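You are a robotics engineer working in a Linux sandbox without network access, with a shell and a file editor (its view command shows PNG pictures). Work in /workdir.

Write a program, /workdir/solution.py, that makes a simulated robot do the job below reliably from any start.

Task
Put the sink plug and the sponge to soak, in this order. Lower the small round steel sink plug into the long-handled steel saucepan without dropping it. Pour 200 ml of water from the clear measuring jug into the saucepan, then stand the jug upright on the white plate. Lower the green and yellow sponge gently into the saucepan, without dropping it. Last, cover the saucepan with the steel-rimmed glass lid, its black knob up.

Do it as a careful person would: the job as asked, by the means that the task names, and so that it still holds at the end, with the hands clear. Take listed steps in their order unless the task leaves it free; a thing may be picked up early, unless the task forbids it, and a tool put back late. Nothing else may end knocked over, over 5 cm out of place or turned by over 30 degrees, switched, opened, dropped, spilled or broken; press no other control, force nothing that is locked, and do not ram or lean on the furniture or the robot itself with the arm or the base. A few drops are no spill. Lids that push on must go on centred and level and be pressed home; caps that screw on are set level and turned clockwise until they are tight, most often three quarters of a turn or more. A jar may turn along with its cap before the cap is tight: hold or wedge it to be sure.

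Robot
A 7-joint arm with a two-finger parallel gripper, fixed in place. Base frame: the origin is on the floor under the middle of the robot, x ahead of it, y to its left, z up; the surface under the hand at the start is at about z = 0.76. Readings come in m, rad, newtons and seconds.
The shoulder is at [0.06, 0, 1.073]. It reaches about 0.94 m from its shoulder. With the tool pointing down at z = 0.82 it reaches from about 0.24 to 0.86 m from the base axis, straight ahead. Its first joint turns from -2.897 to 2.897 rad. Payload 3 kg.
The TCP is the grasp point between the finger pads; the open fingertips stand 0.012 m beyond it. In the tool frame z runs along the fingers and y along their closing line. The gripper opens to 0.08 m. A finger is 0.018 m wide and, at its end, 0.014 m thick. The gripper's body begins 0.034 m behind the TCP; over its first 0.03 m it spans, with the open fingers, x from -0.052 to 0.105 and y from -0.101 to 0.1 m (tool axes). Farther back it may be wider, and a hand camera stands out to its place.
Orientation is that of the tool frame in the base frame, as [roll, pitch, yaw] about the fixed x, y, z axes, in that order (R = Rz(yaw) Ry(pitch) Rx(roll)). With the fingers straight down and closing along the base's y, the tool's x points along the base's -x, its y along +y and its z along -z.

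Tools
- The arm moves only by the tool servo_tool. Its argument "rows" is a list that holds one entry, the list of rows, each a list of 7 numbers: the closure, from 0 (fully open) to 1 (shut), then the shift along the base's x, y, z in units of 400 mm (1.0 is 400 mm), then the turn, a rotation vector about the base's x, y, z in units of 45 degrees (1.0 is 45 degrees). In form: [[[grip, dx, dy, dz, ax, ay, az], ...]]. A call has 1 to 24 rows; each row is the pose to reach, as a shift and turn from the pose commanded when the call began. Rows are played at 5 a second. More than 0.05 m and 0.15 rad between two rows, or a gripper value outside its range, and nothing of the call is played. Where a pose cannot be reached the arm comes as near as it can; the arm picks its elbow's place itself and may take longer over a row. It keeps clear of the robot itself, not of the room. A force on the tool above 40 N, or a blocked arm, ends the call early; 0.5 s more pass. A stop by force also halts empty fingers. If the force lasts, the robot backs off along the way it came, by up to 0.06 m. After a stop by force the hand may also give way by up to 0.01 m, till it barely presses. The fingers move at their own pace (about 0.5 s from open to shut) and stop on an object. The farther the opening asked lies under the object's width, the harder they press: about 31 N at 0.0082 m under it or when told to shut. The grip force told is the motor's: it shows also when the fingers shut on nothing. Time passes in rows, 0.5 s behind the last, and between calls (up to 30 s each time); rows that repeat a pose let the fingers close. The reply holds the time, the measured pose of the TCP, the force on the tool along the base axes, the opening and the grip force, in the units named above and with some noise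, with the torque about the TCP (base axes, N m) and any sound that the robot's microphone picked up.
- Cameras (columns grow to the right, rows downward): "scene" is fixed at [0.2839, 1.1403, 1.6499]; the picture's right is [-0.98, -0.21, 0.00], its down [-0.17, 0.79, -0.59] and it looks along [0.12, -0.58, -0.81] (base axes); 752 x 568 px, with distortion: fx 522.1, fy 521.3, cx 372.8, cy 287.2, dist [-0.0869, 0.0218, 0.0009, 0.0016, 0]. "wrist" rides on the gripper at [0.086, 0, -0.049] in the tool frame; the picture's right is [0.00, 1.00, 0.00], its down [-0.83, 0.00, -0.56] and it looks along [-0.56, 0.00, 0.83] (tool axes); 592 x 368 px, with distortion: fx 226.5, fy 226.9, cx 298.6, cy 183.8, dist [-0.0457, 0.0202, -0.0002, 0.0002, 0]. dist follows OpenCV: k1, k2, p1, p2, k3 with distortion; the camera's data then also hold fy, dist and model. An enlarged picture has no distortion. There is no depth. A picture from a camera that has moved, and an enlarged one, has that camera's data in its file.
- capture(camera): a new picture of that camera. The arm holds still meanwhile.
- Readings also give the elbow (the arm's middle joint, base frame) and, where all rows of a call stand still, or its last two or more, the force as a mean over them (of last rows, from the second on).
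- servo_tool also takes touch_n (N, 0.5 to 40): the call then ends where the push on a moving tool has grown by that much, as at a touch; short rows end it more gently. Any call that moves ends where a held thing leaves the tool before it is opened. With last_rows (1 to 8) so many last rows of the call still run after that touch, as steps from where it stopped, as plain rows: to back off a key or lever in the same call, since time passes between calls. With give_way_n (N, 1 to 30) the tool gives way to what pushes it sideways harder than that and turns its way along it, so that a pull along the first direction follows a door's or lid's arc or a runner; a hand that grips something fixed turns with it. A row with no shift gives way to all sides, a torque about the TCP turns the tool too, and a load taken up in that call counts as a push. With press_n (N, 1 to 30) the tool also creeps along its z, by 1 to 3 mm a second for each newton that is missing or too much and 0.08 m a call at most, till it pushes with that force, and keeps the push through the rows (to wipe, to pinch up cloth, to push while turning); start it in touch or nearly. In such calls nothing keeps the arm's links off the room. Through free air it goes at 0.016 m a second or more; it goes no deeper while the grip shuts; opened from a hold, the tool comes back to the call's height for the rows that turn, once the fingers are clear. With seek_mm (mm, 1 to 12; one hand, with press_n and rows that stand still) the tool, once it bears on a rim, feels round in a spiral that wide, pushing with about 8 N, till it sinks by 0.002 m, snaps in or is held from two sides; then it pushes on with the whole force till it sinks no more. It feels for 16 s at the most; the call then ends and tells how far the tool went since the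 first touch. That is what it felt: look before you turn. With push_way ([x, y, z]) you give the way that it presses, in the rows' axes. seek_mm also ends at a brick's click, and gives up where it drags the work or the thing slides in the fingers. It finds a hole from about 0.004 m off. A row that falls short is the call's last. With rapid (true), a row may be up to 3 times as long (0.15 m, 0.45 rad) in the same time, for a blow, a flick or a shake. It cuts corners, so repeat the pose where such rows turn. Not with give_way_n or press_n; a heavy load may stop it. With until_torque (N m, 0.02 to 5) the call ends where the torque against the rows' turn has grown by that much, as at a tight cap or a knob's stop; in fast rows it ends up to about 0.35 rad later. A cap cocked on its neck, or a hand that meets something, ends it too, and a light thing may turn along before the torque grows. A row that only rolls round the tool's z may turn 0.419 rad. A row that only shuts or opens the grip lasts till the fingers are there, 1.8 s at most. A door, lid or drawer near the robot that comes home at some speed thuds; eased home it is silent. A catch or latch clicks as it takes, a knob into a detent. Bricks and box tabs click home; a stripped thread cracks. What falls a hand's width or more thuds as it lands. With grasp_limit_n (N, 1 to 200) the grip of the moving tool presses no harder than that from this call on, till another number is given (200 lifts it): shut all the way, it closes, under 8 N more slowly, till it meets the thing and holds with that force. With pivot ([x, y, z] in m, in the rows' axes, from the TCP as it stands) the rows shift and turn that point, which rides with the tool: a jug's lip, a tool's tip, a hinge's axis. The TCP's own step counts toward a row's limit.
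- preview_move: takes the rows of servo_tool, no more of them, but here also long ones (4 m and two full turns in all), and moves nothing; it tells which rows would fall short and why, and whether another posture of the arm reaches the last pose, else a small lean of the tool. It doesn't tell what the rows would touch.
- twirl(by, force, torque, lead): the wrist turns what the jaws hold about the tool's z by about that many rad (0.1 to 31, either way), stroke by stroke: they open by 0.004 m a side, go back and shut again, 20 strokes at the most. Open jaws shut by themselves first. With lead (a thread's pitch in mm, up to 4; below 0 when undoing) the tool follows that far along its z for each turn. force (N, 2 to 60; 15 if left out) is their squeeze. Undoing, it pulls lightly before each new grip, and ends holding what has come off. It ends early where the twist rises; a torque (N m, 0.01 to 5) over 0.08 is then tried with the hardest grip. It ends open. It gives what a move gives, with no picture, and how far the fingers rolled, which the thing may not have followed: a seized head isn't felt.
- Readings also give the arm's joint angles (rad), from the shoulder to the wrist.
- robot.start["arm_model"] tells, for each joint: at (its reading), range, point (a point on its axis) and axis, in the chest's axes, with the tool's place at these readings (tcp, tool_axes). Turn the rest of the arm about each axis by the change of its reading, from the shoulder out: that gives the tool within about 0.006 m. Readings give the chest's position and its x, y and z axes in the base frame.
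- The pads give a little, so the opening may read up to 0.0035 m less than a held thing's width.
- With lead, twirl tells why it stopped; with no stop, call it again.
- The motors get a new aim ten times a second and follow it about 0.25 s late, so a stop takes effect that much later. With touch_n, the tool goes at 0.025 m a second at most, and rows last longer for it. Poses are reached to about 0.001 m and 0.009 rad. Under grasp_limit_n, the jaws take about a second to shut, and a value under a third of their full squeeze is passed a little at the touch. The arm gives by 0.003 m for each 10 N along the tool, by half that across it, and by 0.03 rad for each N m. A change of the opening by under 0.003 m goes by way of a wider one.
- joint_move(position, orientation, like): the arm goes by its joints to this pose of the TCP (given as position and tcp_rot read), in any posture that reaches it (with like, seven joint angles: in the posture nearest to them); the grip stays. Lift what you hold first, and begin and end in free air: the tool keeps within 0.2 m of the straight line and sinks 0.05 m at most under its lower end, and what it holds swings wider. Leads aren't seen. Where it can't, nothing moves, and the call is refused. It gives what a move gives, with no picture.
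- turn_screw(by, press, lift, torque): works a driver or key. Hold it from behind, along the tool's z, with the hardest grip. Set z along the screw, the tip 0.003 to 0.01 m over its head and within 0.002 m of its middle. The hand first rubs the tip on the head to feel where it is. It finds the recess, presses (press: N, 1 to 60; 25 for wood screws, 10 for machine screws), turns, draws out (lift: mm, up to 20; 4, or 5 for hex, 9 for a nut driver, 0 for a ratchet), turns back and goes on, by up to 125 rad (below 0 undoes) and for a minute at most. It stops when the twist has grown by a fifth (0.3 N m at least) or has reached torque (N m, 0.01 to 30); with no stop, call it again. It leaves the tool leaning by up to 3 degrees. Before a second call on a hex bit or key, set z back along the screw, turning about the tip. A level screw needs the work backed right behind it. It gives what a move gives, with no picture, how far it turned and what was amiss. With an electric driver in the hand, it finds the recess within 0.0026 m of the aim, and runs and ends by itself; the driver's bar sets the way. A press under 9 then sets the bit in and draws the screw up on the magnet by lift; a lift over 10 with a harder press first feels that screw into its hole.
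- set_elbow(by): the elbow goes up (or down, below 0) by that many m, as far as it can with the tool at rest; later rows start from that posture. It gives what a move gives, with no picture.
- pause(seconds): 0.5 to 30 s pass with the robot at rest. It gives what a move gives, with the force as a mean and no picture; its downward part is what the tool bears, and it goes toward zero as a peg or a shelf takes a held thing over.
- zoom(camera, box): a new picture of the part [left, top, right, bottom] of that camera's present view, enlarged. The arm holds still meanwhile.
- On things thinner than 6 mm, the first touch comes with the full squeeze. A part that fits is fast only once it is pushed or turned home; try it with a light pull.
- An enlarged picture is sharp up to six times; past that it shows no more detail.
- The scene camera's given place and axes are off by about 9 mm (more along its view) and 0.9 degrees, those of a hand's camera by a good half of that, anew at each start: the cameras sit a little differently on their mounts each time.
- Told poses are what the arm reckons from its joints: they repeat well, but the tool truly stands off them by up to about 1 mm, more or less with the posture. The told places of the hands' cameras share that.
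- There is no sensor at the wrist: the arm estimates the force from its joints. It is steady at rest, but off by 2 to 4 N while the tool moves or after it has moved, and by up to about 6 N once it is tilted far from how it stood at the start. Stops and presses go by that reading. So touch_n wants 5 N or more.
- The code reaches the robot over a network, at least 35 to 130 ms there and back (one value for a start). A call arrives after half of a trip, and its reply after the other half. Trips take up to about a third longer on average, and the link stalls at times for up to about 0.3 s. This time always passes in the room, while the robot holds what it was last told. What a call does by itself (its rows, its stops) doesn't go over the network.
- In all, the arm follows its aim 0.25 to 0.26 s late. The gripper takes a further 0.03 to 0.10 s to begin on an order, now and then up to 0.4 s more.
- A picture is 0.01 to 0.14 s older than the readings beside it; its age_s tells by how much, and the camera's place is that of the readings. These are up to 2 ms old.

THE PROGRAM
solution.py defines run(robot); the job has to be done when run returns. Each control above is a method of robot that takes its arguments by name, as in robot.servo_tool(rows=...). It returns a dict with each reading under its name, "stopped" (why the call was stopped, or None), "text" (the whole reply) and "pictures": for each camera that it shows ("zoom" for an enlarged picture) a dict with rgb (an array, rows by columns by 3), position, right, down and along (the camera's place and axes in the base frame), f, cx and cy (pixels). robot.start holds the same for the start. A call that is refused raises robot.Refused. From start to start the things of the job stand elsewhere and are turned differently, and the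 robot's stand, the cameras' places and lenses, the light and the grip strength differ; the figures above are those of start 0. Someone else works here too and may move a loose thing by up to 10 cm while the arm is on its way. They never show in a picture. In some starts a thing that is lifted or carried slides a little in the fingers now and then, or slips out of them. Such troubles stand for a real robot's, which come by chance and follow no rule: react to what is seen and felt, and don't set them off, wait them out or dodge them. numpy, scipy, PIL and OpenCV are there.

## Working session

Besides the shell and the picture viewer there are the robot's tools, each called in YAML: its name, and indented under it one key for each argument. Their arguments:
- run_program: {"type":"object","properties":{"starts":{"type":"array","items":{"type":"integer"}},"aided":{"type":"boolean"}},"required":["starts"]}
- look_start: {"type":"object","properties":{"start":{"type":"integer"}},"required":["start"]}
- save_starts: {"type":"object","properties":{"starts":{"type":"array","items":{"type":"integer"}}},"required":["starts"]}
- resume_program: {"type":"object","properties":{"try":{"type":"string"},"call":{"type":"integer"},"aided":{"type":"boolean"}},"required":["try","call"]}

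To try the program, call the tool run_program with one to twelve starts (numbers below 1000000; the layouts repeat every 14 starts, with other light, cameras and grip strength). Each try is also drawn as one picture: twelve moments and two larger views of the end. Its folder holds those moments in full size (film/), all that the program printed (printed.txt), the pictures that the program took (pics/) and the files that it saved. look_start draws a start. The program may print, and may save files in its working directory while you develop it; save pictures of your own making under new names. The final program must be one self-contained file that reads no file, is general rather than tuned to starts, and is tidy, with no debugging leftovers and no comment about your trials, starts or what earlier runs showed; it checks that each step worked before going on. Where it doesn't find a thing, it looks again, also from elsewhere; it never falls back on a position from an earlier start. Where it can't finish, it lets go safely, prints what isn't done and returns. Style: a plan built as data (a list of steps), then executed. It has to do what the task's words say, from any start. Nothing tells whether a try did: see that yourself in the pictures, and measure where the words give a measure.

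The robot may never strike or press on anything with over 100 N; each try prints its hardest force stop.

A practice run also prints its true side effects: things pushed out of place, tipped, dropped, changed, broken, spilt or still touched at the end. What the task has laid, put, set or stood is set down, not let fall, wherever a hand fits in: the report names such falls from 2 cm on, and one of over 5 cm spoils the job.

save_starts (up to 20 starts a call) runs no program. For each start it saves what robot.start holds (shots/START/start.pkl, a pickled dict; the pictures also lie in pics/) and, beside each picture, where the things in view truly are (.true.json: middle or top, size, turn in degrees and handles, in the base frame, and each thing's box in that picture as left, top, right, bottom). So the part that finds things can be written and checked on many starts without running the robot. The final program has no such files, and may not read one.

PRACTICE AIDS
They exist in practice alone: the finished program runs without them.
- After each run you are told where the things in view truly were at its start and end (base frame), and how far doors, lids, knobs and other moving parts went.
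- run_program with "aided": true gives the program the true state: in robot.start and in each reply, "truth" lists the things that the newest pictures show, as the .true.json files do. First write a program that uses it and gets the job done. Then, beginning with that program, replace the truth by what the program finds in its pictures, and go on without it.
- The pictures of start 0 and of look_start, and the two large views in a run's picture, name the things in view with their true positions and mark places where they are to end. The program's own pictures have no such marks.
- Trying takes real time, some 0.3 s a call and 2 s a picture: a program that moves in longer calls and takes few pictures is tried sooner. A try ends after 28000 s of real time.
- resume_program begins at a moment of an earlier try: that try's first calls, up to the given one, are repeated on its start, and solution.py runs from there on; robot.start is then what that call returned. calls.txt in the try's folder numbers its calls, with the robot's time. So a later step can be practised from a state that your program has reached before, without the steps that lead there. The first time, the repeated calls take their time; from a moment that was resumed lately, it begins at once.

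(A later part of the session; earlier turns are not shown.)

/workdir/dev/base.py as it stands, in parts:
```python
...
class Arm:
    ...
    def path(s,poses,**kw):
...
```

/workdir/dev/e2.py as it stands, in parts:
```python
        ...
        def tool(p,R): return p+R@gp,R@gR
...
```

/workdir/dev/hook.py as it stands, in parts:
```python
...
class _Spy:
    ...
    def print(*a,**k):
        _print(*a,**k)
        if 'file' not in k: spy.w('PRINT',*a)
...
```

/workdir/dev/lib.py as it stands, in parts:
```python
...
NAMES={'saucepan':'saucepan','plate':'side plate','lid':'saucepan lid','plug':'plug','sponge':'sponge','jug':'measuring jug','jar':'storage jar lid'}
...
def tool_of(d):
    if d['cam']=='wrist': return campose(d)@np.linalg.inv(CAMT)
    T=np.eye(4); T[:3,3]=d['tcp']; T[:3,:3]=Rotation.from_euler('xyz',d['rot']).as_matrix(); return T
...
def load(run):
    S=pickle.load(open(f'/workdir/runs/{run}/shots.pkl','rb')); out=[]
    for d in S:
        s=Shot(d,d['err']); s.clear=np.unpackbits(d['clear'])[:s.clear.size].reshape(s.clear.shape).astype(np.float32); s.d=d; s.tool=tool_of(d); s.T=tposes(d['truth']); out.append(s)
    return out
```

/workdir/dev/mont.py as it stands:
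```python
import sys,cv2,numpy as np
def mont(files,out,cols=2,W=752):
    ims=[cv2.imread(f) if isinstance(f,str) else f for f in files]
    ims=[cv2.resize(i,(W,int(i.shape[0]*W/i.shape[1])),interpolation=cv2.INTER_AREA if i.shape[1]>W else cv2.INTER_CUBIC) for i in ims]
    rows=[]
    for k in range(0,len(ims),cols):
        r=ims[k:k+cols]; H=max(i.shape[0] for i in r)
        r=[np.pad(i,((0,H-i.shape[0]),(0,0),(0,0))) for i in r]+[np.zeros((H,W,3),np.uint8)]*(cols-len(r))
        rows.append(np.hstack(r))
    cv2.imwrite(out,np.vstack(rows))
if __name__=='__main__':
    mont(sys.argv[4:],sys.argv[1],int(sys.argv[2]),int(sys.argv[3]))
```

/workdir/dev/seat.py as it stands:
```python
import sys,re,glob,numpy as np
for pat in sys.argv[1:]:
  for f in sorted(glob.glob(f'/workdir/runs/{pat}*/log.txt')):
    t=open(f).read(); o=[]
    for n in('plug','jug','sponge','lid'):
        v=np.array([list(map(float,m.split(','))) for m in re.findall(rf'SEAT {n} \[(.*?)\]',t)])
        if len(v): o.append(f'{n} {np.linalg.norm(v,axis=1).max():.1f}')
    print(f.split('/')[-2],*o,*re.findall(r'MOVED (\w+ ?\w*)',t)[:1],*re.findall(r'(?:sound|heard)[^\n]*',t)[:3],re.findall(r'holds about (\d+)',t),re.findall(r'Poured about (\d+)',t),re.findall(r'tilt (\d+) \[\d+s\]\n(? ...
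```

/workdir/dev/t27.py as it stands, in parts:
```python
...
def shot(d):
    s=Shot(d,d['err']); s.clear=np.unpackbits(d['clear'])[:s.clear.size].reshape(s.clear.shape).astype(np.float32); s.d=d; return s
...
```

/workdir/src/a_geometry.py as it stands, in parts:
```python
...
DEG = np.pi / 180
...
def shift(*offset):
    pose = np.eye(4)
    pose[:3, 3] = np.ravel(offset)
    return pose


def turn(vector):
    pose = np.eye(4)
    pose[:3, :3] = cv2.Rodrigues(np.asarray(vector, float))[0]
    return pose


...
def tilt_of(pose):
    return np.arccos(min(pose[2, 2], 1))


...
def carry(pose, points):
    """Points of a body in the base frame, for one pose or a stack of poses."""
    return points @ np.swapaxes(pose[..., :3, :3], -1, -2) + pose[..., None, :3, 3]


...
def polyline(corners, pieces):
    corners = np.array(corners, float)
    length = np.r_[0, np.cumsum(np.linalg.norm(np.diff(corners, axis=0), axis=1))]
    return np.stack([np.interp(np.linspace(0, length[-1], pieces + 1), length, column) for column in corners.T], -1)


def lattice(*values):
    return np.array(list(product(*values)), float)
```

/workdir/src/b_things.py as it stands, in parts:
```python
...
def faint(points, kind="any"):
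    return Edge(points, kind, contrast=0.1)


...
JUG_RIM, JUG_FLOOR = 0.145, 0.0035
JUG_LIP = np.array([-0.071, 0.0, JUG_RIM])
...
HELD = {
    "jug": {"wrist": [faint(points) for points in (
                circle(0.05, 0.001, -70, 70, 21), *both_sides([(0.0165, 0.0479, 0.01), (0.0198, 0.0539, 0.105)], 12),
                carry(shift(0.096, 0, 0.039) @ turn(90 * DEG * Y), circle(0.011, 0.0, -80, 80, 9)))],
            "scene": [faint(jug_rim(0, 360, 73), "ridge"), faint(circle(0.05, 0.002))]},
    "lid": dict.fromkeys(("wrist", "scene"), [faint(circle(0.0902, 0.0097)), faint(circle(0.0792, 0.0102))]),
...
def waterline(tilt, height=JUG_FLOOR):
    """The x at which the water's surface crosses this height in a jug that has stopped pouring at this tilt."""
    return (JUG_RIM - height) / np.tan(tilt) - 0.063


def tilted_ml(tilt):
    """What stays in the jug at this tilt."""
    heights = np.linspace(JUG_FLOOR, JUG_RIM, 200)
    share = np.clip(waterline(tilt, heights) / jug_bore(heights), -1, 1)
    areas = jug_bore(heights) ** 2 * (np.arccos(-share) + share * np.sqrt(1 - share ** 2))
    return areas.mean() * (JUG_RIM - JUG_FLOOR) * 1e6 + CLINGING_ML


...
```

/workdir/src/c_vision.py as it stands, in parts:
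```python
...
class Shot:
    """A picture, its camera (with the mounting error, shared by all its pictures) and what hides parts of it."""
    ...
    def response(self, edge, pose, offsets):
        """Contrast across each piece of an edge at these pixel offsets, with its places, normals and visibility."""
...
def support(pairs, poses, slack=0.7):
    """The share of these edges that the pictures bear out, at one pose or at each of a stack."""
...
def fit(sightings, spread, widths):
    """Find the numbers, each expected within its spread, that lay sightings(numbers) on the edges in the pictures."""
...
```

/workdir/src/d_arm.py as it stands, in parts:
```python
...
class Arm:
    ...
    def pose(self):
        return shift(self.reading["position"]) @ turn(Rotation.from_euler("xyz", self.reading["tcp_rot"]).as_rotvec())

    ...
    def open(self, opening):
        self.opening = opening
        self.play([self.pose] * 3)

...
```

```bash
cd /workdir && ls runs | tail -14 && grep -n "PLACED" runs/023_start43/log.txt | cut -c1-220; cat dev/t29.py; cat dev/v.py; cat dev/q.py; ls dev
```

```text
019_start39
019_start40
023_start33
023_start38
023_start41
023_start42
023_start43
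023_start44
023_start45
023_start46
023_start47
023_start48
023_start49
023_start50
81:   search plugPLACED [13] 0.05 <[0.329, 0.6093, 0.765] yaw -10.8 tilt 0.0> q=0.88 err [0.0, 0.3, 0.5] true yaw -44.0 tilt 0
207:   search jugPLACED [50] 0.05 <[0.297, 0.8749, 0.766] yaw 0.0 tilt 0.0> q=0.68 err [12.3, 13.9, -0.5] true yaw -81.0 tilt 0
241:   search spongePLACED [61] 0.05 <[0.3491, 0.6585, 0.765] yaw 168.7 tilt 0.0> q=0.93 err [-4.9, -3.5, -4.0] true yaw None tilt None
279:   search lidPLACED [72] 0.05 <[0.3503, 0.6512, 0.846] yaw 30.3 tilt 0.0> q=0.78 err [-0.7, 0.2, -1.0] true yaw 115.0 tilt 0
from lib import *
import os
from multiprocessing import Pool
cv2.setNumThreads(1)
class R: pass
def eyes_of(s):
    r=R(); r.start=pickle.load(open(f'/workdir/shots/{s}/start.pkl','rb')); return Eyes(r,Arm(r))
def one(s):
    e=eyes_of(s); T=start_truth(s); sh=SHAPES['saucepan']; out=[]; bad=False
    for cam in('scene','wrist'):
        shot=e.first[cam]; p=search([shot],sh,e.focus,0.65)
        from dataclasses import replace
        t=search([shot],replace(sh,sure=-1),T['saucepan'],0.05)
        ok=p is not None and apart(p,T['saucepan'])<0.06
        bad|=(not ok) and (cam=='scene' or p is not None)
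        out.append(f"{cam[0]} {'ok' if ok else '--' if p is None else 'XX'} {0 if p is None else quality([shot],sh,p):.2f}"+('' if t is None else f" true {quality([shot],sh,t):.2f} r{support(product([shot],sh.rings),t):.2f} m{support(product([shot],sh.marks),t):.2f} dy{(yaw_of(t)-yaw_of(T['saucepan']))/DEG:.0f}"))
        bad|= cam=='scene' and t is not None and quality([shot],sh,t)<0.7
    return s,bad,out,[apart(e.focus,T[n]) if n in T else np.nan for n in NEEDED],place(np.linalg.inv(T['saucepan'])@e.focus)[:2],place(np.linalg.inv(T['saucepan'])@e.arm.pose)[:2]
if __name__=='__main__':
    S=sorted(int(d) for d in os.listdir('/workdir/shots') if os.path.exists(f'/workdir/shots/{d}/start.pkl'))
    res=Pool(2).map(one,S)
    for s,bad,out,*_ in res:
        if bad: print(s,s%14,*out)
    print(len(res),NEEDED,np.nanmax([r[3] for r in res],0))
    print(*[f'{r[0]}:{r[4]}{r[5]}' for r in res[:16]],sep='\n')
from lib import *
S=load(sys.argv[1]); ims=[]
for i in sys.argv[4:]:
    s=S[int(i)]; d=s.d; it=[]
    if d['held']==d['tag']=='jug': it=[carry(s.tool@d['seat'],e.points) for e in (HELD['jug']['wrist'] if d['cam']=='wrist' else HELD['jug']['scene'])]
    elif d['held']==d['tag']: it=lines(d['held'],s.tool@d['seat'])
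    im=draw(s,it,1,min(2,110/d['rgb'].mean()*.8)); cv2.putText(im,f"{i} {d['tag']}",(5,18),0,.6,(0,255,255)); ims.append(im)
mont(ims,'/workdir/view/a.png',int(sys.argv[2]),int(sys.argv[3]))
import sys,re,glob,collections
import numpy as np
R=collections.defaultdict(list)
for pat in sys.argv[1:]:
  for f in sorted(glob.glob(f'/workdir/runs/{pat}*/log.txt')):
    step=''
    for l in open(f):
        if l.startswith('STEP'): step=l.split()[1]+l.split()[3][:3]
        m=re.match(r'\s+search (\w+) \[([\d, -]+)\] (\S+) (None|<.*>) q=(\S+)(?: err \[(.*?)\])?',l)
        if m and (step!='findthi' or m[2].count(',')>2):
            e=np.hypot(*map(float,m[6].split(',')[:2])) if m[6] else np.nan
            R[(step,m[1],m[3],m[2].count(',')+1)].append((float(m[5]),m[4]=='None',e,f.split('/')[-2][9:]))
for k,v in R.items():
    v.sort(); es=sorted((x[2],x[3]) for x in v if x[2]==x[2])
    print(*k,'n',len(v),'miss',sum(x[1] for x in v),'low',*['%.2f@%s'%(x[0],x[3]) for x in v[:3]],'med %.2f'%v[len(v)//2][0],'err',*['%.1f@%s'%x for x in es[-2:]])
base.py
cal.pkl
caltrue.pkl
caltrue2.pkl
e1.py
e2.py
e3.py
e4.py
e5.py
e6.py
ed.py
err8.pkl
g1.py
g2.py
g3.py
g4.py
gauges.pkl
geo.py
gl
hook.py
kin.py
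levels.pkl
lg.sh
lib.py
mont.py
q.py
scales.py
seat.py
sh.py
sum.sh
t1.py
t10.py
t11.py
t12.py
t13.py
t14.py
t15.py
t16.py
t17.py
t18.py
t19.py
t2.py
t20.py
t21.py
t22.py
t23.py
t24.py
t25.py
t26.py
t27.py
t28.py
t29.py
t3.py
t30.py
t4.py
t5.py
t6.py
t7.py
t8.py
t9.py
tilts.pkl
v.py
water.py
weigh.py
weights.py
x1.npy
```

```bash
cd /workdir && python dev/q.py 023; python dev/seat.py 023 | cut -c1-200 | head -60
```

```text
findthi saucepan 0.0 5 n 13 miss 0 low 0.81@38 0.86@44 0.87@38 med 0.88 err 2.3@45 2.7@33
findthi plate 0.0 5 n 13 miss 0 low 0.89@43 0.90@44 0.90@50 med 0.95 err 2.9@50 3.5@45
findthi lid 0.0 5 n 13 miss 1 low 0.02@38 0.79@50 0.81@42 med 0.89 err 2.8@45 3.4@50
findthi plug 0.0 5 n 13 miss 0 low 0.91@49 0.92@46 0.94@48 med 0.96 err 2.1@45 2.2@33
findthi sponge 0.0 5 n 13 miss 0 low 0.84@45 0.86@43 0.87@47 med 0.88 err 2.1@49 2.3@50
findthi jug 0.0 5 n 13 miss 0 low 0.66@49 0.69@43 0.69@45 med 0.71 err 2.1@33 3.3@45
findthi jar 0.0 5 n 13 miss 0 low 0.85@44 0.87@50 0.89@43 med 0.92 err 1.5@50 2.9@45
findthi grinder 0.0 5 n 13 miss 0 low 0.73@50 0.75@33 0.81@38 med 0.86 err
lowerplu plug 0.05 2 n 14 miss 0 low 0.86@42 0.87@50 0.88@47 med 0.91 err 1.4@49 1.6@33
lowerplu plug 0.15 2 n 13 miss 0 low 0.75@48 0.86@47 0.86@44 med 0.87 err 2.1@48 25.8@49
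lowerplu saucepan 0.05 2 n 12 miss 0 low 0.77@43 0.81@44 0.82@46 med 0.90 err 2.2@33 2.6@50
lowerplu saucepan 0.15 2 n 12 miss 0 low 0.53@33 0.58@38 0.63@47 med 0.71 err 2.0@48 2.4@50
lowerplu plugPLACED 0.05 1 n 12 miss 0 low 0.79@47 0.80@46 0.81@44 med 0.85 err 1.8@38 1.9@42
readjug jug 0.05 2 n 12 miss 0 low 0.67@48 0.70@38 0.71@47 med 0.72 err 2.1@33 2.5@45
pourml jug 0.05 2 n 12 miss 0 low 0.69@38 0.71@48 0.71@50 med 0.72 err 2.0@33 2.6@45
pourml jug 0.15 2 n 12 miss 0 low 0.60@48 0.61@33 0.62@47 med 0.65 err 2.6@46 2.9@45
pourml saucepan 0.05 2 n 12 miss 0 low 0.63@42 0.65@33 0.66@46 med 0.70 err 1.7@44 2.3@50
pourml saucepan 0.15 2 n 12 miss 0 low 0.55@42 0.79@33 0.79@49 med 0.85 err 2.7@50 2.9@45
standjug plate 0.05 2 n 12 miss 0 low 0.83@41 0.85@47 0.85@48 med 0.90 err 2.2@45 2.2@50
standjug plate 0.15 2 n 12 miss 0 low 0.88@45 0.89@47 0.90@41 med 0.93 err 2.0@45 2.1@48
standjug jugPLACED 0.05 1 n 12 miss 0 low 0.60@42 0.63@46 0.64@47 med 0.67 err 2.3@48 18.6@43
lowerspo sponge 0.05 2 n 12 miss 0 low 0.87@50 0.88@47 0.88@41 med 0.88 err 1.7@44 2.6@38
lowerspo sponge 0.15 2 n 12 miss 0 low 0.66@38 0.69@46 0.71@50 med 0.87 err 3.2@50 3.7@38
lowerspo saucepan 0.05 2 n 12 miss 0 low 0.78@46 0.88@47 0.88@43 med 0.93 err 2.3@48 3.0@50
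lowerspo saucepan 0.15 2 n 12 miss 0 low 0.58@45 0.63@33 0.64@43 med 0.79 err 2.7@50 3.3@33
lowerspo spongePLACED 0.05 1 n 12 miss 0 low 0.92@50 0.92@47 0.92@44 med 0.93 err 8.0@44 16.4@33
coversau lid 0.05 2 n 12 miss 0 low 0.76@50 0.84@42 0.88@43 med 0.92 err 1.6@45 2.4@50
coversau lid 0.15 2 n 12 miss 0 low 0.69@50 0.70@42 0.75@47 med 0.82 err 2.1@48 2.2@50
coversau saucepan 0.05 2 n 12 miss 0 low 0.66@50 0.67@42 0.71@33 med 0.74 err 2.4@46 2.5@48
coversau saucepan 0.15 2 n 12 miss 0 low 0.56@50 0.58@44 0.59@49 med 0.62 err 3.0@48 3.2@45
coversau lidPLACED 0.05 1 n 12 miss 0 low 0.53@44 0.63@46 0.63@33 med 0.75 err 2.3@50 2.8@33
023_start33 plug 1.7 jug 2.7 sponge 0.9 lid 1.3 ['300'] ['205'] ['72']
023_start38 plug 1.3 jug 1.2 sponge 2.5 lid 0.9 ['299'] ['198'] ['73']
023_start41 plug 0.5 jug 2.0 sponge 1.8 lid 1.6 ['299'] ['198'] ['74']
023_start42 plug 0.9 jug 2.5 sponge 2.8 lid 1.6 ['297'] ['206'] ['72']
023_start43 plug 1.1 jug 1.7 sponge 2.0 lid 1.2 ['295'] ['207'] ['74']
023_start44 plug 1.3 jug 4.0 sponge 3.0 lid 1.4 ['297'] ['197'] ['72']
023_start45 plug 1.2 jug 5.1 sponge 2.4 lid 1.6 ['294'] ['203'] ['72']
023_start46 plug 0.8 jug 1.8 sponge 2.5 lid 1.6 ['299'] ['198'] ['72']
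023_start47 plug 1.0 jug 1.3 sponge 2.0 lid 1.2 ['301'] ['199'] ['72']
023_start48 plug 2.0 jug 2.7 sponge 2.4 lid 1.6 ['299'] ['196'] ['72']
023_start49 plug 1.2 jug 1.2 sponge 2.7 lid 2.0 plug  ['296'] ['203'] ['72']
023_start50 plug 1.5 jug 2.4 sponge 3.7 lid 1.3 ['301'] ['196'] ['72']
```

```bash
cd /workdir && cp -r src src_bak_023 && cat dev/lib.py dev/ed.py && grep -n "sight_held\|read_tilt" runs/023_start45/log.txt | cut -c1-260; nproc
```

```text
import glob,pickle,sys,json,time
sys.path.insert(0,'/workdir/dev')
from mont import mont
exec(compile(''.join(open(f).read() for f in sorted(glob.glob('/workdir/src/*.py'))),'solution','exec'))
np.set_printoptions(precision=2,suppress=True,linewidth=170)
NAMES={'saucepan':'saucepan','plate':'side plate','lid':'saucepan lid','plug':'plug','sponge':'sponge','jug':'measuring jug','jar':'storage jar lid'}
def tposes(things):
    T={t['name']:t for t in things}; out={}
    for k,n in NAMES.items():
        if n not in T: continue
        t=T[n]
        if k=='sponge':
            c=np.array(t['corners'])[:,:2]; d=[c[i]-c[0] for i in (1,2,3)]; d.sort(key=np.linalg.norm); yaw=np.arctan2(d[1][1],d[1][0])
        else: yaw=t['yaw']*DEG
        out[k]=standing(t['centre'],yaw)@shift({'saucepan':-0.083,'jug':-0.0153}.get(k,0),0,0)
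    if 'saucepan' in out: out['grinder']=out['saucepan']@shift(.15,.25,0)
    return out
def start_truth(s):
    o={}
    for c in('wrist','scene'): o.update(tposes(json.load(open(f'/workdir/shots/{s}/pics/000_{c}.true.json'))['things']))
    return o
def campose(d):
    T=np.eye(4); T[:3,3]=d['position']; T[:3,:3]=Rotation.from_matrix(np.column_stack([d['right'],d['down'],d['along']])).as_matrix(); return T
_st=pickle.load(open('/workdir/shots/8/start.pkl','rb')); _T=np.eye(4); _T[:3,3]=_st['position']; _T[:3,:3]=Rotation.from_euler('xyz',_st['tcp_rot']).as_matrix(); CAMT=np.linalg.inv(_T)@campose(_st['pictures']['wrist'])
def tool_of(d):
    if d['cam']=='wrist': return campose(d)@np.linalg.inv(CAMT)
    T=np.eye(4); T[:3,3]=d['tcp']; T[:3,:3]=Rotation.from_euler('xyz',d['rot']).as_matrix(); return T
def fingers_(w):
    return [np.r_[lattice((-.012,.012),(s*(w/2-.001),s*(w/2+.017)),(.014,)),lattice((-.014,.014),(s*(w/2-.001),s*(w/2+.029)),(-.022,-.04))] for s in(1,-1)]
def mk(d,err):
    s=Shot(d,err[d['cam']])
    if d['cam']=='wrist':
        for side in (1,-1): s.hide(carry(tool_of(d),finger(0.08 if d.get('width') is None else d['width'],side)))
    return s
def draw(shot,items,scale=2,gain=1.0,crop=None):
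    rgb=shot.picture['rgb']*(0.6+0.4*shot.clear[...,None])
    im=cv2.resize(np.clip(rgb[...,::-1]*gain,0,255).astype(np.uint8),None,fx=scale,fy=scale,interpolation=cv2.INTER_CUBIC)
    for pts in items:
        for u,v in shot.project(pts): cv2.circle(im,(int(((u+.5)*scale-.5)*16),int(((v+.5)*scale-.5)*16)),16,(0,255,0),-1,cv2.LINE_AA,4)
    if crop is not None:
        uv=shot.project(np.concatenate(items))*scale; c=(uv.min(0)+uv.max(0))/2; h=int((uv.max(0)-uv.min(0)).max()*crop)
        im=cv2.getRectSubPix(im,(h,h),tuple(map(float,c)))
    return im
def lines(name,pose): return [carry(pose,e.points) for e in [*SHAPES[name].rings,*SHAPES[name].marks]]
def load(run):
    S=pickle.load(open(f'/workdir/runs/{run}/shots.pkl','rb')); out=[]
    for d in S:
        s=Shot(d,d['err']); s.clear=np.unpackbits(d['clear'])[:s.clear.size].reshape(s.clear.shape).astype(np.float32); s.d=d; s.tool=tool_of(d); s.T=tposes(d['truth']); out.append(s)
    return out
def sub(f,a,b):
    f='/workdir/'+f; s=open(f).read(); assert s.count(a)==1,(f,a,s.count(a)); open(f,'w').write(s.replace(a,b))
def between(f,a,b,new):
    f='/workdir/'+f; s=open(f).read(); i=s.index(a); j=s.index(b,i) if b else len(s); open(f,'w').write(s[:i]+new+s[j:])
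108:sight_held () -> None 0.64 sh21 <[0.2083, 0.6329, 0.9213] yaw -93.7 tilt 3.9> grip <[0.069, 0.0003, 0.1265] yaw -1.1 tilt 154.4> err [-2.0, -0.3, 0.7] true yaw -95.0 tilt 4 [246s]
121:sight_held () -> None 0.64 sh25 <[0.5487, 0.5261, 0.8777] yaw -40.2 tilt 55.9> grip <[0.0702, 0.0003, 0.1258] yaw -0.9 tilt 152.9> err [-0.2, -0.3, 0.0] true yaw -41.0 tilt 55 [287s]
133:sight_held () -> None 0.76 sh29 <[0.5458, 0.5251, 0.9073] yaw -40.4 tilt 71.1> grip <[0.0714, 0.0003, 0.1252] yaw -0.7 tilt 152.8> err [-0.8, -0.8, 0.3] true yaw -42.0 tilt 70 [501s]
136:read_tilt () -> 1.229 70.4 deg 138 ml [511s]
143:sight_held () -> None 0.83 sh32 <[0.5463, 0.5265, 0.9137] yaw -39.4 tilt 73.1> grip <[0.0715, 0.0004, 0.1252] yaw -0.8 tilt 153.0> err [-0.7, -0.0, 0.4] true yaw -41.0 tilt 72 [701s]
146:read_tilt () -> 1.260 72.2 deg 111 ml [710s]
153:sight_held () -> None 0.85 sh35 <[0.5457, 0.5257, 0.9162] yaw -39.7 tilt 74.2> grip <[0.0716, 0.0004, 0.1251] yaw -1.0 tilt 152.8> err [-0.4, -0.9, -0.3] true yaw -42.0 tilt 72 [849s]
156:read_tilt () -> 1.285 73.7 deg 91 ml [856s]
167:sight_held () -> None 0.68 sh38 <[0.4802, 0.5805, 0.9225] yaw -40.2 tilt 0.5> grip <[0.0676, 0.0005, 0.1272] yaw -0.6 tilt 153.1> err [1.5, -2.1, -1.1] true yaw -41.0 tilt 1 [925s]
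248:sight_held () -> None 0.69 sh62 <[0.4005, 0.6481, 0.925] yaw 30.3 tilt 1.9> grip <[0.0014, 0.0006, 0.0503] yaw -70.5 tilt 178.3> err [-1.3, -0.5, 0.0] true yaw -54.0 tilt 0 [1069s]
2
```

```bash
cd /workdir && cat > dev/t31.py <<'EOF'
from lib import *
import re,os
from multiprocessing import Pool
cv2.setNumThreads(1)
def cases(run):
    S=pickle.load(open(f'/workdir/runs/{run}/shots.pkl','rb'))
    for l in open(f'/workdir/runs/{run}/log.txt'):
        m=re.match(r'sight_held.* sh(\d+) ',l)
        if m:
            i=int(m[1]); yield run,i,[{k:v for k,v in S[j].items() if k not in('where',)} for j in(i,i+1)]
if __name__=='__main__':
    out=[]
    for r in sorted(glob.glob('/workdir/runs/023_*')): out+=list(cases(os.path.basename(r)))
    pickle.dump(out,open('/workdir/dev/held.pkl','wb')); print(len(out))
EOF
cd dev && python t31.py && cat > t32.py <<'EOF'
from lib import *
from multiprocessing import Pool
cv2.setNumThreads(1)
C=pickle.load(open('/workdir/dev/held.pkl','rb'))
def prep(d):
    s=Shot(d,d['err']); s.clear=np.unpackbits(d['clear'])[:s.clear.size].reshape(s.clear.shape).astype(np.float32); return s
def reseat(pairs,tool,seat,slides,angles,give):
    swung=np.array([shift(x,0,z)@turn(a*DEG*Y)@seat for x,z,a in lattice(slides,slides,angles)])
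    seat=swung[support(pairs,tool@swung,2.0).argmax()]
    def moved(n): return shift(n[:3])@turn(n[3:])@seat
    seat=moved(fit(lambda n:[(*p,tool@moved(n)) for p in pairs],np.array([*give,0.02,0.04,0.02]),(10,5,3)))
    return support(pairs,tool@seat),seat
def one(k):
    run,i,ds=C[k]; held=ds[0]['held']; tool=tool_of(ds[1]); seat0=ds[0]['seat']
    pairs=[p for d in ds for p in product([prep(d)],HELD[held][d['cam']])]
    T=lambda s:reseat(pairs,tool,s,[0],np.arange(-12,12,.25),(1e-4,1e-4,2e-5))
    L=lambda s:reseat(pairs,tool,s,np.arange(-.012,.0121,.003),np.arange(-12,12.1,1),(3e-3,1e-4,3e-3))
    q0,ref=T(seat0); row=[]
    key=JUG_LIP if held=='jug' else np.zeros(3)
    def err(s): return (tilt_of(tool@s)-tilt_of(tool@ref))/DEG,1000*np.linalg.norm(carry(s,key[None])-carry(ref,key[None]))
    for sl in (0,.003,.006,.01):
        s=np.linalg.inv(tool)@shift(sl*Z)@tool@seat0
        t=time.time(); qt,st=T(s); ql,s2=L(s); row.append([qt,*err(st),ql,*err(s2)])
    return run,i,held,tilt_of(tool@ref)/DEG,np.array(row),time.time()-t
if __name__=='__main__':
    R=Pool(2).map(one,range(len(C)))
    pickle.dump(R,open('/workdir/dev/held_res.pkl','wb'))
    for name,sel in(('jug upright',lambda r:r[2]=='jug' and r[3]<20),('jug tilted',lambda r:r[2]=='jug' and r[3]>20),('lid',lambda r:r[2]=='lid')):
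        A=np.array([r[4] for r in R if sel(r)]); print(name,len(A))
        for j,sl in enumerate((0,3,6,10)):
            a=A[:,j]; P=lambda x:np.percentile(x,[0,50,100])
            print(' ',sl,'T q',P(a[:,0]),'tilt',P(a[:,1]),'mm',P(a[:,2])[1:],'| L q',P(a[:,3]),'tilt',P(a[:,4]),'mm',P(a[:,5])[1:],'gain',P(a[:,3]-a[:,0]))
    print(np.mean([r[5] for r in R]))
EOF
time python t32.py
```

```text
90
jug upright 24
  0 T q [0.56 0.66 0.75] tilt [-0. -0.  0.] mm [0. 0.] | L q [0.55 0.67 0.76] tilt [-0.64  0.    2.08] mm [ 0.72 16.72] gain [-0.07  0.    0.09]
  3 T q [0.47 0.61 0.69] tilt [-0.46  0.84  1.55] mm [1.7  5.19] | L q [0.56 0.67 0.76] tilt [-0.4   0.03  2.1 ] mm [ 0.78 16.74] gain [-0.13  0.05  0.24]
  6 T q [0.45 0.55 0.65] tilt [-0.42  1.48  2.92] mm [3.63 7.06] | L q [0.58 0.66 0.76] tilt [-0.94  0.02  0.94] mm [ 0.94 17.28] gain [-0.    0.11  0.25]
  10 T q [0.37 0.5  0.6 ] tilt [0.73 3.01 4.09] mm [ 4.17 18.02] | L q [0.56 0.66 0.76] tilt [-0.64  0.03  2.02] mm [ 1.05 15.01] gain [-0.04  0.16  0.33]
jug tilted 54
  0 T q [0.48 0.63 0.85] tilt [-0.  0.  0.] mm [0. 0.] | L q [0.47 0.64 0.84] tilt [-2.27 -0.14  4.49] mm [1.21 6.62] gain [-0.05  0.01  0.1 ]
  3 T q [0.44 0.6  0.85] tilt [-3.68 -0.36  4.1 ] mm [ 3.96 11.28] | L q [0.48 0.64 0.84] tilt [-2.26 -0.09  4.49] mm [1.32 6.4 ] gain [-0.04  0.04  0.16]
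  6 T q [0.38 0.54 0.85] tilt [-4.16 -1.11  1.78] mm [ 7.48 14.9 ] | L q [0.47 0.64 0.84] tilt [-2.25 -0.01  4.79] mm [1.25 6.65] gain [-0.06  0.09  0.24]
  10 T q [0.32 0.46 0.82] tilt [-5.35 -2.83  2.65] mm [14.4  20.29] | L q [0.47 0.64 0.84] tilt [-2.75 -0.06  4.56] mm [1.54 9.83] gain [-0.07  0.18  0.33]
lid 12
  0 T q [0.68 0.71 0.79] tilt [-0.  0.  0.] mm [0. 0.] | L q [0.67 0.72 0.78] tilt [-0.34  0.13  0.74] mm [0.28 1.16] gain [-0.02  0.    0.04]
  3 T q [0.55 0.71 0.78] tilt [-0.13  0.21  1.59] mm [0.75 3.12] | L q [0.67 0.72 0.78] tilt [-0.37  0.05  0.56] mm [0.3  1.08] gain [-0.01  0.01  0.11]
  6 T q [0.48 0.53 0.66] tilt [ 1.16  9.27 12.66] mm [10.41 12.52] | L q [0.65 0.72 0.78] tilt [-0.36  0.15  1.75] mm [0.32 7.2 ] gain [0.02 0.18 0.3 ]
  10 T q [0.42 0.48 0.54] tilt [ 0.23  5.11 10.66] mm [10.27 13.8 ] | L q [0.67 0.72 0.78] tilt [-0.32  0.14  0.84] mm [0.28 1.19] gain [0.17 0.24 0.33]
0.7151983420054118
real	2m21.115s
user	4m19.621s
sys	0m5.310s
```

```bash
cd /workdir/dev && cat > t33.py <<'EOF'
from lib import *
R=pickle.load(open('held_res.pkl','rb')); C=pickle.load(open('held.pkl','rb'))
for r,c in zip(R,C):
    a=r[4][0]; t=[t for t in c[2][1]['truth'] if t['name']==NAMES[r[2]]][0]
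    if a[3]-a[0]>0.04 or abs(a[4])>1.2 or a[5]>4: print(r[0],r[1],r[2],'%.1f'%r[3],'true',t['tilt'],a)
EOF
python t33.py
```

```text
023_start33 21 jug 0.3 true 2 [ 0.66 -0.    0.    0.64  2.08  0.29]
023_start33 25 jug 55.7 true 56 [ 0.53 -0.    0.    0.58 -1.3   5.28]
023_start33 38 jug 0.7 true 1 [ 0.66  0.    0.    0.61 -0.24  4.02]
023_start41 25 jug 53.8 true 54 [ 0.62 -0.    0.    0.68 -0.38  1.24]
023_start41 41 jug 0.9 true 0 [ 0.62 -0.    0.    0.55  0.09 16.72]
023_start42 25 jug 51.8 true 55 [ 0.63 -0.    0.    0.61  3.52  1.57]
023_start42 29 jug 71.4 true 70 [ 0.6   0.    0.    0.7  -0.61  0.59]
023_start42 32 jug 72.5 true 71 [ 0.64  0.    0.    0.68 -1.36  1.94]
023_start42 35 jug 72.8 true 71 [ 0.59 -0.    0.    0.64 -2.27  3.41]
023_start42 38 jug 73.2 true 72 [ 0.6   0.    0.    0.63 -2.04  2.85]
023_start42 41 jug 1.2 true 2 [0.7  0.   0.   0.76 0.38 5.29]
023_start45 25 jug 55.9 true 55 [0.64 0.   0.   0.72 4.49 3.94]
023_start46 32 jug 71.8 true 71 [ 0.48 -0.    0.    0.47 -0.22  4.33]
023_start47 21 jug 1.2 true 1 [ 0.63  0.    0.    0.67 -0.61  2.84]
023_start47 38 jug 72.6 true 72 [ 0.65  0.    0.    0.64 -1.05  4.34]
023_start47 41 jug 0.6 true 0 [ 0.64 -0.    0.    0.68 -0.25  1.32]
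023_start48 32 jug 71.9 true 72 [ 0.77 -0.    0.    0.77  3.64  6.62]
023_start48 38 jug 0.5 true 0 [ 0.64 -0.    0.    0.69  0.22  3.39]
023_start49 31 jug 54.4 true 55 [ 0.64  0.    0.    0.7  -0.59  0.85]
023_start49 35 jug 69.5 true 69 [ 0.64  0.    0.    0.71 -0.65  1.47]
023_start49 38 jug 72.6 true 72 [ 0.56  0.    0.    0.64 -0.16  1.67]
023_start50 41 jug 0.9 true 0 [ 0.56 -0.    0.    0.65 -0.64  1.13]
```

```bash
cd /workdir && rm -f view/a.png && python dev/v.py 023_start45 3 560 21 25 29 22 26 31
```

```text
(no output)
```

View /workdir/view/a.png

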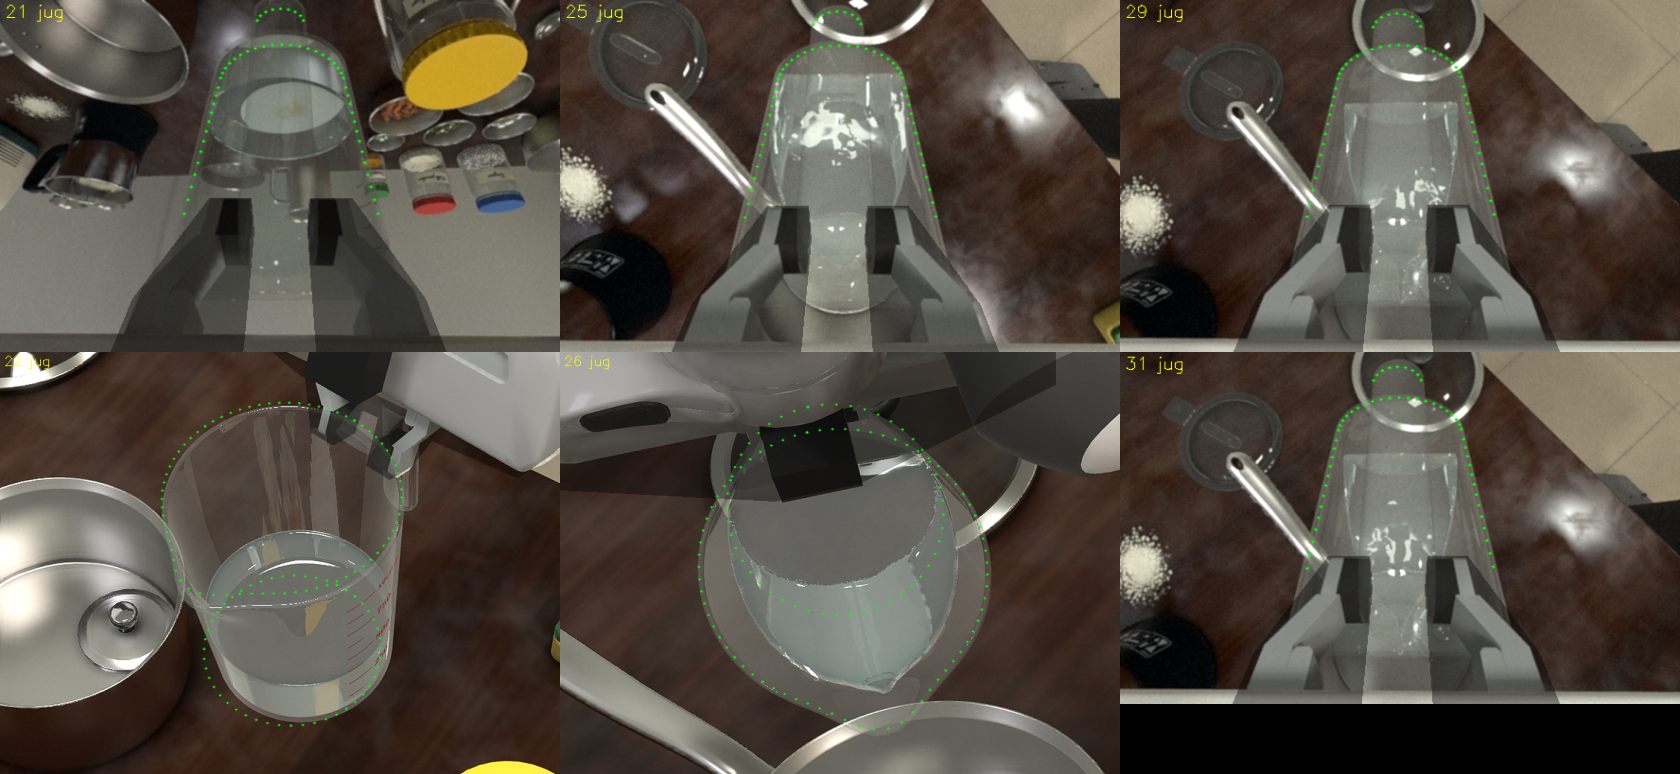

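```bash
cd /workdir/dev && cat > t34.py <<'EOF'
from lib import *
import re,os
from multiprocessing import Pool
from t32 import reseat,prep
cv2.setNumThreads(1)
def profile(shot,pose,half):
    tilts=tilt_of(pose)+np.arange(-half,half,0.05)*DEG
    line=faint(polyline([(0,-0.04,JUG_FLOOR),(0,0.04,JUG_FLOOR)],16),"step")
    c=shot.response(line,np.array([pose@shift(waterline(t)*X) for t in tilts]),np.zeros(1))[0]
    return tilts,np.median(c[...,0],axis=1)
def one(run):
    S=pickle.load(open(f'/workdir/runs/{run}/shots.pkl','rb')); out=[]; i=None
    for l in open(f'/workdir/runs/{run}/log.txt'):
        m=re.match(r'sight_held.* sh(\d+) ',l)
        if m: i=int(m[1])
        m=re.match(r'read_tilt \(\) -> (\S+)',l)
        if not m: continue
        ds=S[i:i+2]; tool=tool_of(ds[1]); seat0=ds[0]['seat']; shot=prep(S[i+2])
        pairs=[p for d in ds for p in product([prep(d)],HELD['jug'][d['cam']])]
        rows=[]
        for kind,sl in (('g',0),('g',.003),('g',.006),('g',.01),('u',.003),('u',.006),('u',.01)):
            s=np.linalg.inv(tool)@shift(sl*Z)@tool@seat0 if kind=='g' else seat0@shift(sl*Z)
            qt,st=reseat(pairs,tool,s,[0],np.arange(-12,12,.25),(1e-4,1e-4,2e-5))
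            ql,s2=reseat(pairs,tool,s,np.arange(-.012,.0121,.003),np.arange(-12,12.1,1),(3e-3,1e-4,3e-3))
            rows.append([(q,tilt_of(tool@x),*profile(shot,tool@x,8)) for q,x in((.45,s),(qt,st),(ql,s2))])
        out.append((run,i,float(m[1]),rows))
    return out
if __name__=='__main__':
    R=sum(Pool(2).map(one,[os.path.basename(r) for r in sorted(glob.glob('/workdir/runs/023_*')+glob.glob('/workdir/runs/019_*'))]),[])
    pickle.dump(R,open('/workdir/dev/slide_res.pkl','wb')); print(len(R))
EOF
time python t34.py
cat > t35.py <<'EOF'
from lib import *
R=pickle.load(open('slide_res.pkl','rb'))
def read(opt,mode):
    q,t0,tilts,sc=opt; near=abs(tilts-t0)<1.8*DEG
    if mode=='narrow' or mode=='two':
        if sc[near].max()>.55: return tilts[near][sc[near].argmax()]
        if mode=='two' and sc.max()>.8: return tilts[sc.argmax()]
        return t0
    w=sc*np.where(near,1,mode)
    return tilts[w.argmax()] if w.max()>.55*mode and sc[w.argmax()]>.55 else t0
for doubt in (9,.11,.05):
  for mode in('narrow','two',.5):
    print(doubt,mode,end=': ')
    for j in range(7):
        e=[]
        for run,i,ref,rows in R:
            o=rows[j]; o=max(zip((0,0,doubt),o),key=lambda p:p[1][0]-p[0])[1]
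            e.append(tilted_ml(read(o,mode))-tilted_ml(ref))
        print('[%3.0f %3.0f %3.0f %2d]'%(*np.percentile(e,[0,50,100]),(np.abs(e)>15).sum()),end=' ')
    print()
print('peak',np.percentile([r[3][0][1][3][abs(r[3][0][1][2]-r[2])<.3*DEG].max() for r in R],[0,5,25,50,100]),'false',np.percentile([r[3][0][1][3][abs(r[3][0][1][2]-r[2])>1*DEG].max() for r in R],[0,50,75,95,100]))
EOF
python t35.py
```

```text
74
9 narrow: [ -0  -0   0  0] [-30   5  58  8] [-61  14  63 44] [-38  31  80 62] [-30   2  22  4] [-49   2 101 19] [-61 -18  80 46] 
9 two: [ -0  -0   0  0] [-30   5  58  8] [-104  14  63 45] [-61  31  78 70] [-30   2  22  4] [-49   3 101 22] [-41   9 127 37] 
9 0.5: [ -0  -0   0  0] [-30   5  58  8] [-104  14  63 45] [-61  31  78 70] [-30   2  22  4] [-49   3 101 22] [-38  11 127 36] 
0.11 narrow: [ -0  -0   0  0] [-30   5  58  7] [-61  12  58 33] [-45   6  78 24] [-30   2  18  4] [-45   3  36  8] [-49   1  22 22] 
0.11 two: [ -0  -0   0  0] [-30   5  58  7] [-104  12  58 33] [-35   6  78 28] [-30   2  18  4] [-45   3  36  9] [-41   5  70 15] 
0.11 0.5: [ -0  -0   0  0] [-30   5  58  7] [-104  12  58 33] [-35   6  78 28] [-30   2  18  4] [-25   3  36  9] [-17   5  70 15] 
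0.05 narrow: [ -2  -0  13  0] [-45   6  58  7] [-45   4  30 15] [-45   4  50  9] [-22   3  18  4] [-25   3  17  3] [-49   3  22 16] 
0.05 two: [ -2  -0  13  0] [-10   6  58  6] [-22   4  30 14] [-35   4  50  9] [-22   3  18  4] [-25   3  17  3] [-17   4  70  9] 
0.05 0.5: [ -2  -0  13  0] [-10   6  58  6] [-22   4  30 14] [-35   4  50  9] [-22   3  18  4] [-25   3  17  3] [-17   4  70  9] 
peak [0.56 0.66 1.1  1.23 1.73] false [0.09 0.3  0.42 0.6  0.79]
real	3m29.342s
user	6m24.633s
sys	0m8.278s
```

```bash
cd /workdir/dev && python - <<'EOF'
s=open('t34.py').read()
s=s.replace("""            rows.append([(q,tilt_of(tool@x),*profile(shot,tool@x,8)) for q,x in((.45,s),(qt,st),(ql,s2))])""",
"""            wp=list(product([shot],HELD['jug']['wrist']))
            qw,s3=reseat(wp,tool,s,np.arange(-.012,.0121,.002),np.arange(-4,4.1,.5),(3e-3,1e-4,3e-3))
            rows.append([(q,tilt_of(tool@x),*profile(shot,tool@x,10)) for q,x in((.45,s),(qt,st),(ql,s2),(qw,s3))])""")
open('t34.py','w').write(s)
s=open('t35.py').read()
s=s.replace("for doubt in (9,.11,.05):","for doubt in (.03,-1,'w'):").replace("o=rows[j]; o=max(","o=rows[j]; o=o[3] if doubt=='w' else max(")
open('t35.py','w').write(s)
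EOF
time python t34.py; python t35.py
```

```text
74
0.03 narrow: [ -3   0  14  0] [-45   6  25  6] [-45   4  30 10] [-45   4  40  7] [-22   3  18  4] [-25   3  17  2] [-51   3  22 14] 
0.03 two: [ -3   0  14  0] [-10   6  25  5] [-22   4  30  9] [-35   4  40  7] [-22   3  18  4] [-25   3  17  2] [-17   4  61  9] 
0.03 0.5: [ -3   0  14  0] [-10   6  25  5] [-22   4  30  9] [-35   4  40  7] [-22   3  18  4] [-25   3  17  2] [-17   4  61  9] 
-1 narrow: [-44   3  15  2] [-45   3  17  4] [-45   3  21  4] [-45   3  17  4] [-45   3  18  5] [-45   3  15  2] [-51   3  17  4] 
-1 two: [-16   3  15  1] [-17   3  17  3] [-22   3  21  3] [-17   3  17  3] [-22   3  18  4] [-25   3  15  1] [-17   3  17  4] 
-1 0.5: [-16   3  15  1] [-17   3  17  3] [-22   3  21  3] [-17   3  17  3] [-22   3  18  4] [-25   3  15  1] [-17   3  17  4] 
w narrow: [-45   4  25  9] [-45   4  25  9] [-45   4  25  9] [-46   4  25 10] [-45   4  25  9] [-45   4  25  9] [-47   4  25 10] 
w two: [-38   5  84 16] [-38   5  83 16] [-38   5  86 16] [-46   5  86 17] [-38   5  84 16] [-37   5  83 16] [-47   5 120 17] 
w 0.5: [-38   5  84 15] [-38   5  83 16] [-38   5  86 15] [-46   5  86 17] [-38   5  84 16] [-37   5  83 16] [-47   5 120 16] 
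peak [0.56 0.66 1.1  1.23 1.73] false [0.09 0.31 0.43 0.63 0.79]
real	4m54.938s
user	9m7.500s
sys	0m6.994s
```

```bash
cd /workdir/dev && cat > t36.py <<'EOF'
from lib import *
R=pickle.load(open('slide_res.pkl','rb'))
def read(opt,mode=.5):
    q,t0,tilts,sc=opt; near=abs(tilts-t0)<1.8*DEG
    w=sc*np.where(near,1,mode)*(abs(tilts-t0)<6*DEG)
    return tilts[w.argmax()] if sc[w.argmax()]>.55 else t0
TT={}; last=None
for run,i,ref,rows in R:
    if run!=last: S=pickle.load(open(f'/workdir/runs/{run}/shots.pkl','rb')); last=run
    TT[run,i]=[t for t in S[i+2]['truth'] if t['name']=='measuring jug'][0]
print(TT[run,i]); pickle.dump(TT,open('tt.pkl','wb'))
for doubt in(9,.08,.05,.03,-1):
    e=np.array([[read(o:=max(zip((0,0,doubt),rows[0]),key=lambda p:p[1][0]-p[0])[1])/DEG-TT[run,i]['tilt'],o[1]/DEG-TT[run,i]['tilt']] for run,i,ref,rows in R])
    print(doubt,e.mean(0),e.std(0),e.min(0),e.max(0))
print(tilted_ml(72*DEG)-tilted_ml(73*DEG))
EOF
python t36.py
```

```text
{'name': 'measuring jug', 'centre': [0.518, -0.448, 0.948], 'size': [0.173, 0.12, 0.145], 'yaw': -129.0, 'tilt': 72, 'foot_top_z': [0.843, 1.053], 'handles': [[0.507, -0.461, 1.027]]}
9 [0.44 0.34] [0.73 0.55] [-1.87 -0.57] [2.17 2.15]
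0.08 [0.43 0.33] [0.72 0.54] [-1.87 -0.57] [2.17 2.15]
0.05 [0.4  0.25] [0.71 0.58] [-1.87 -2.01] [2.17 2.15]
0.03 [0.36 0.17] [0.68 0.59] [-1.87 -2.01] [1.65 2.15]
-1 [0.21 0.18] [0.63 0.82] [-1.26 -2.01] [1.5  3.53]
14.055272946380754
```

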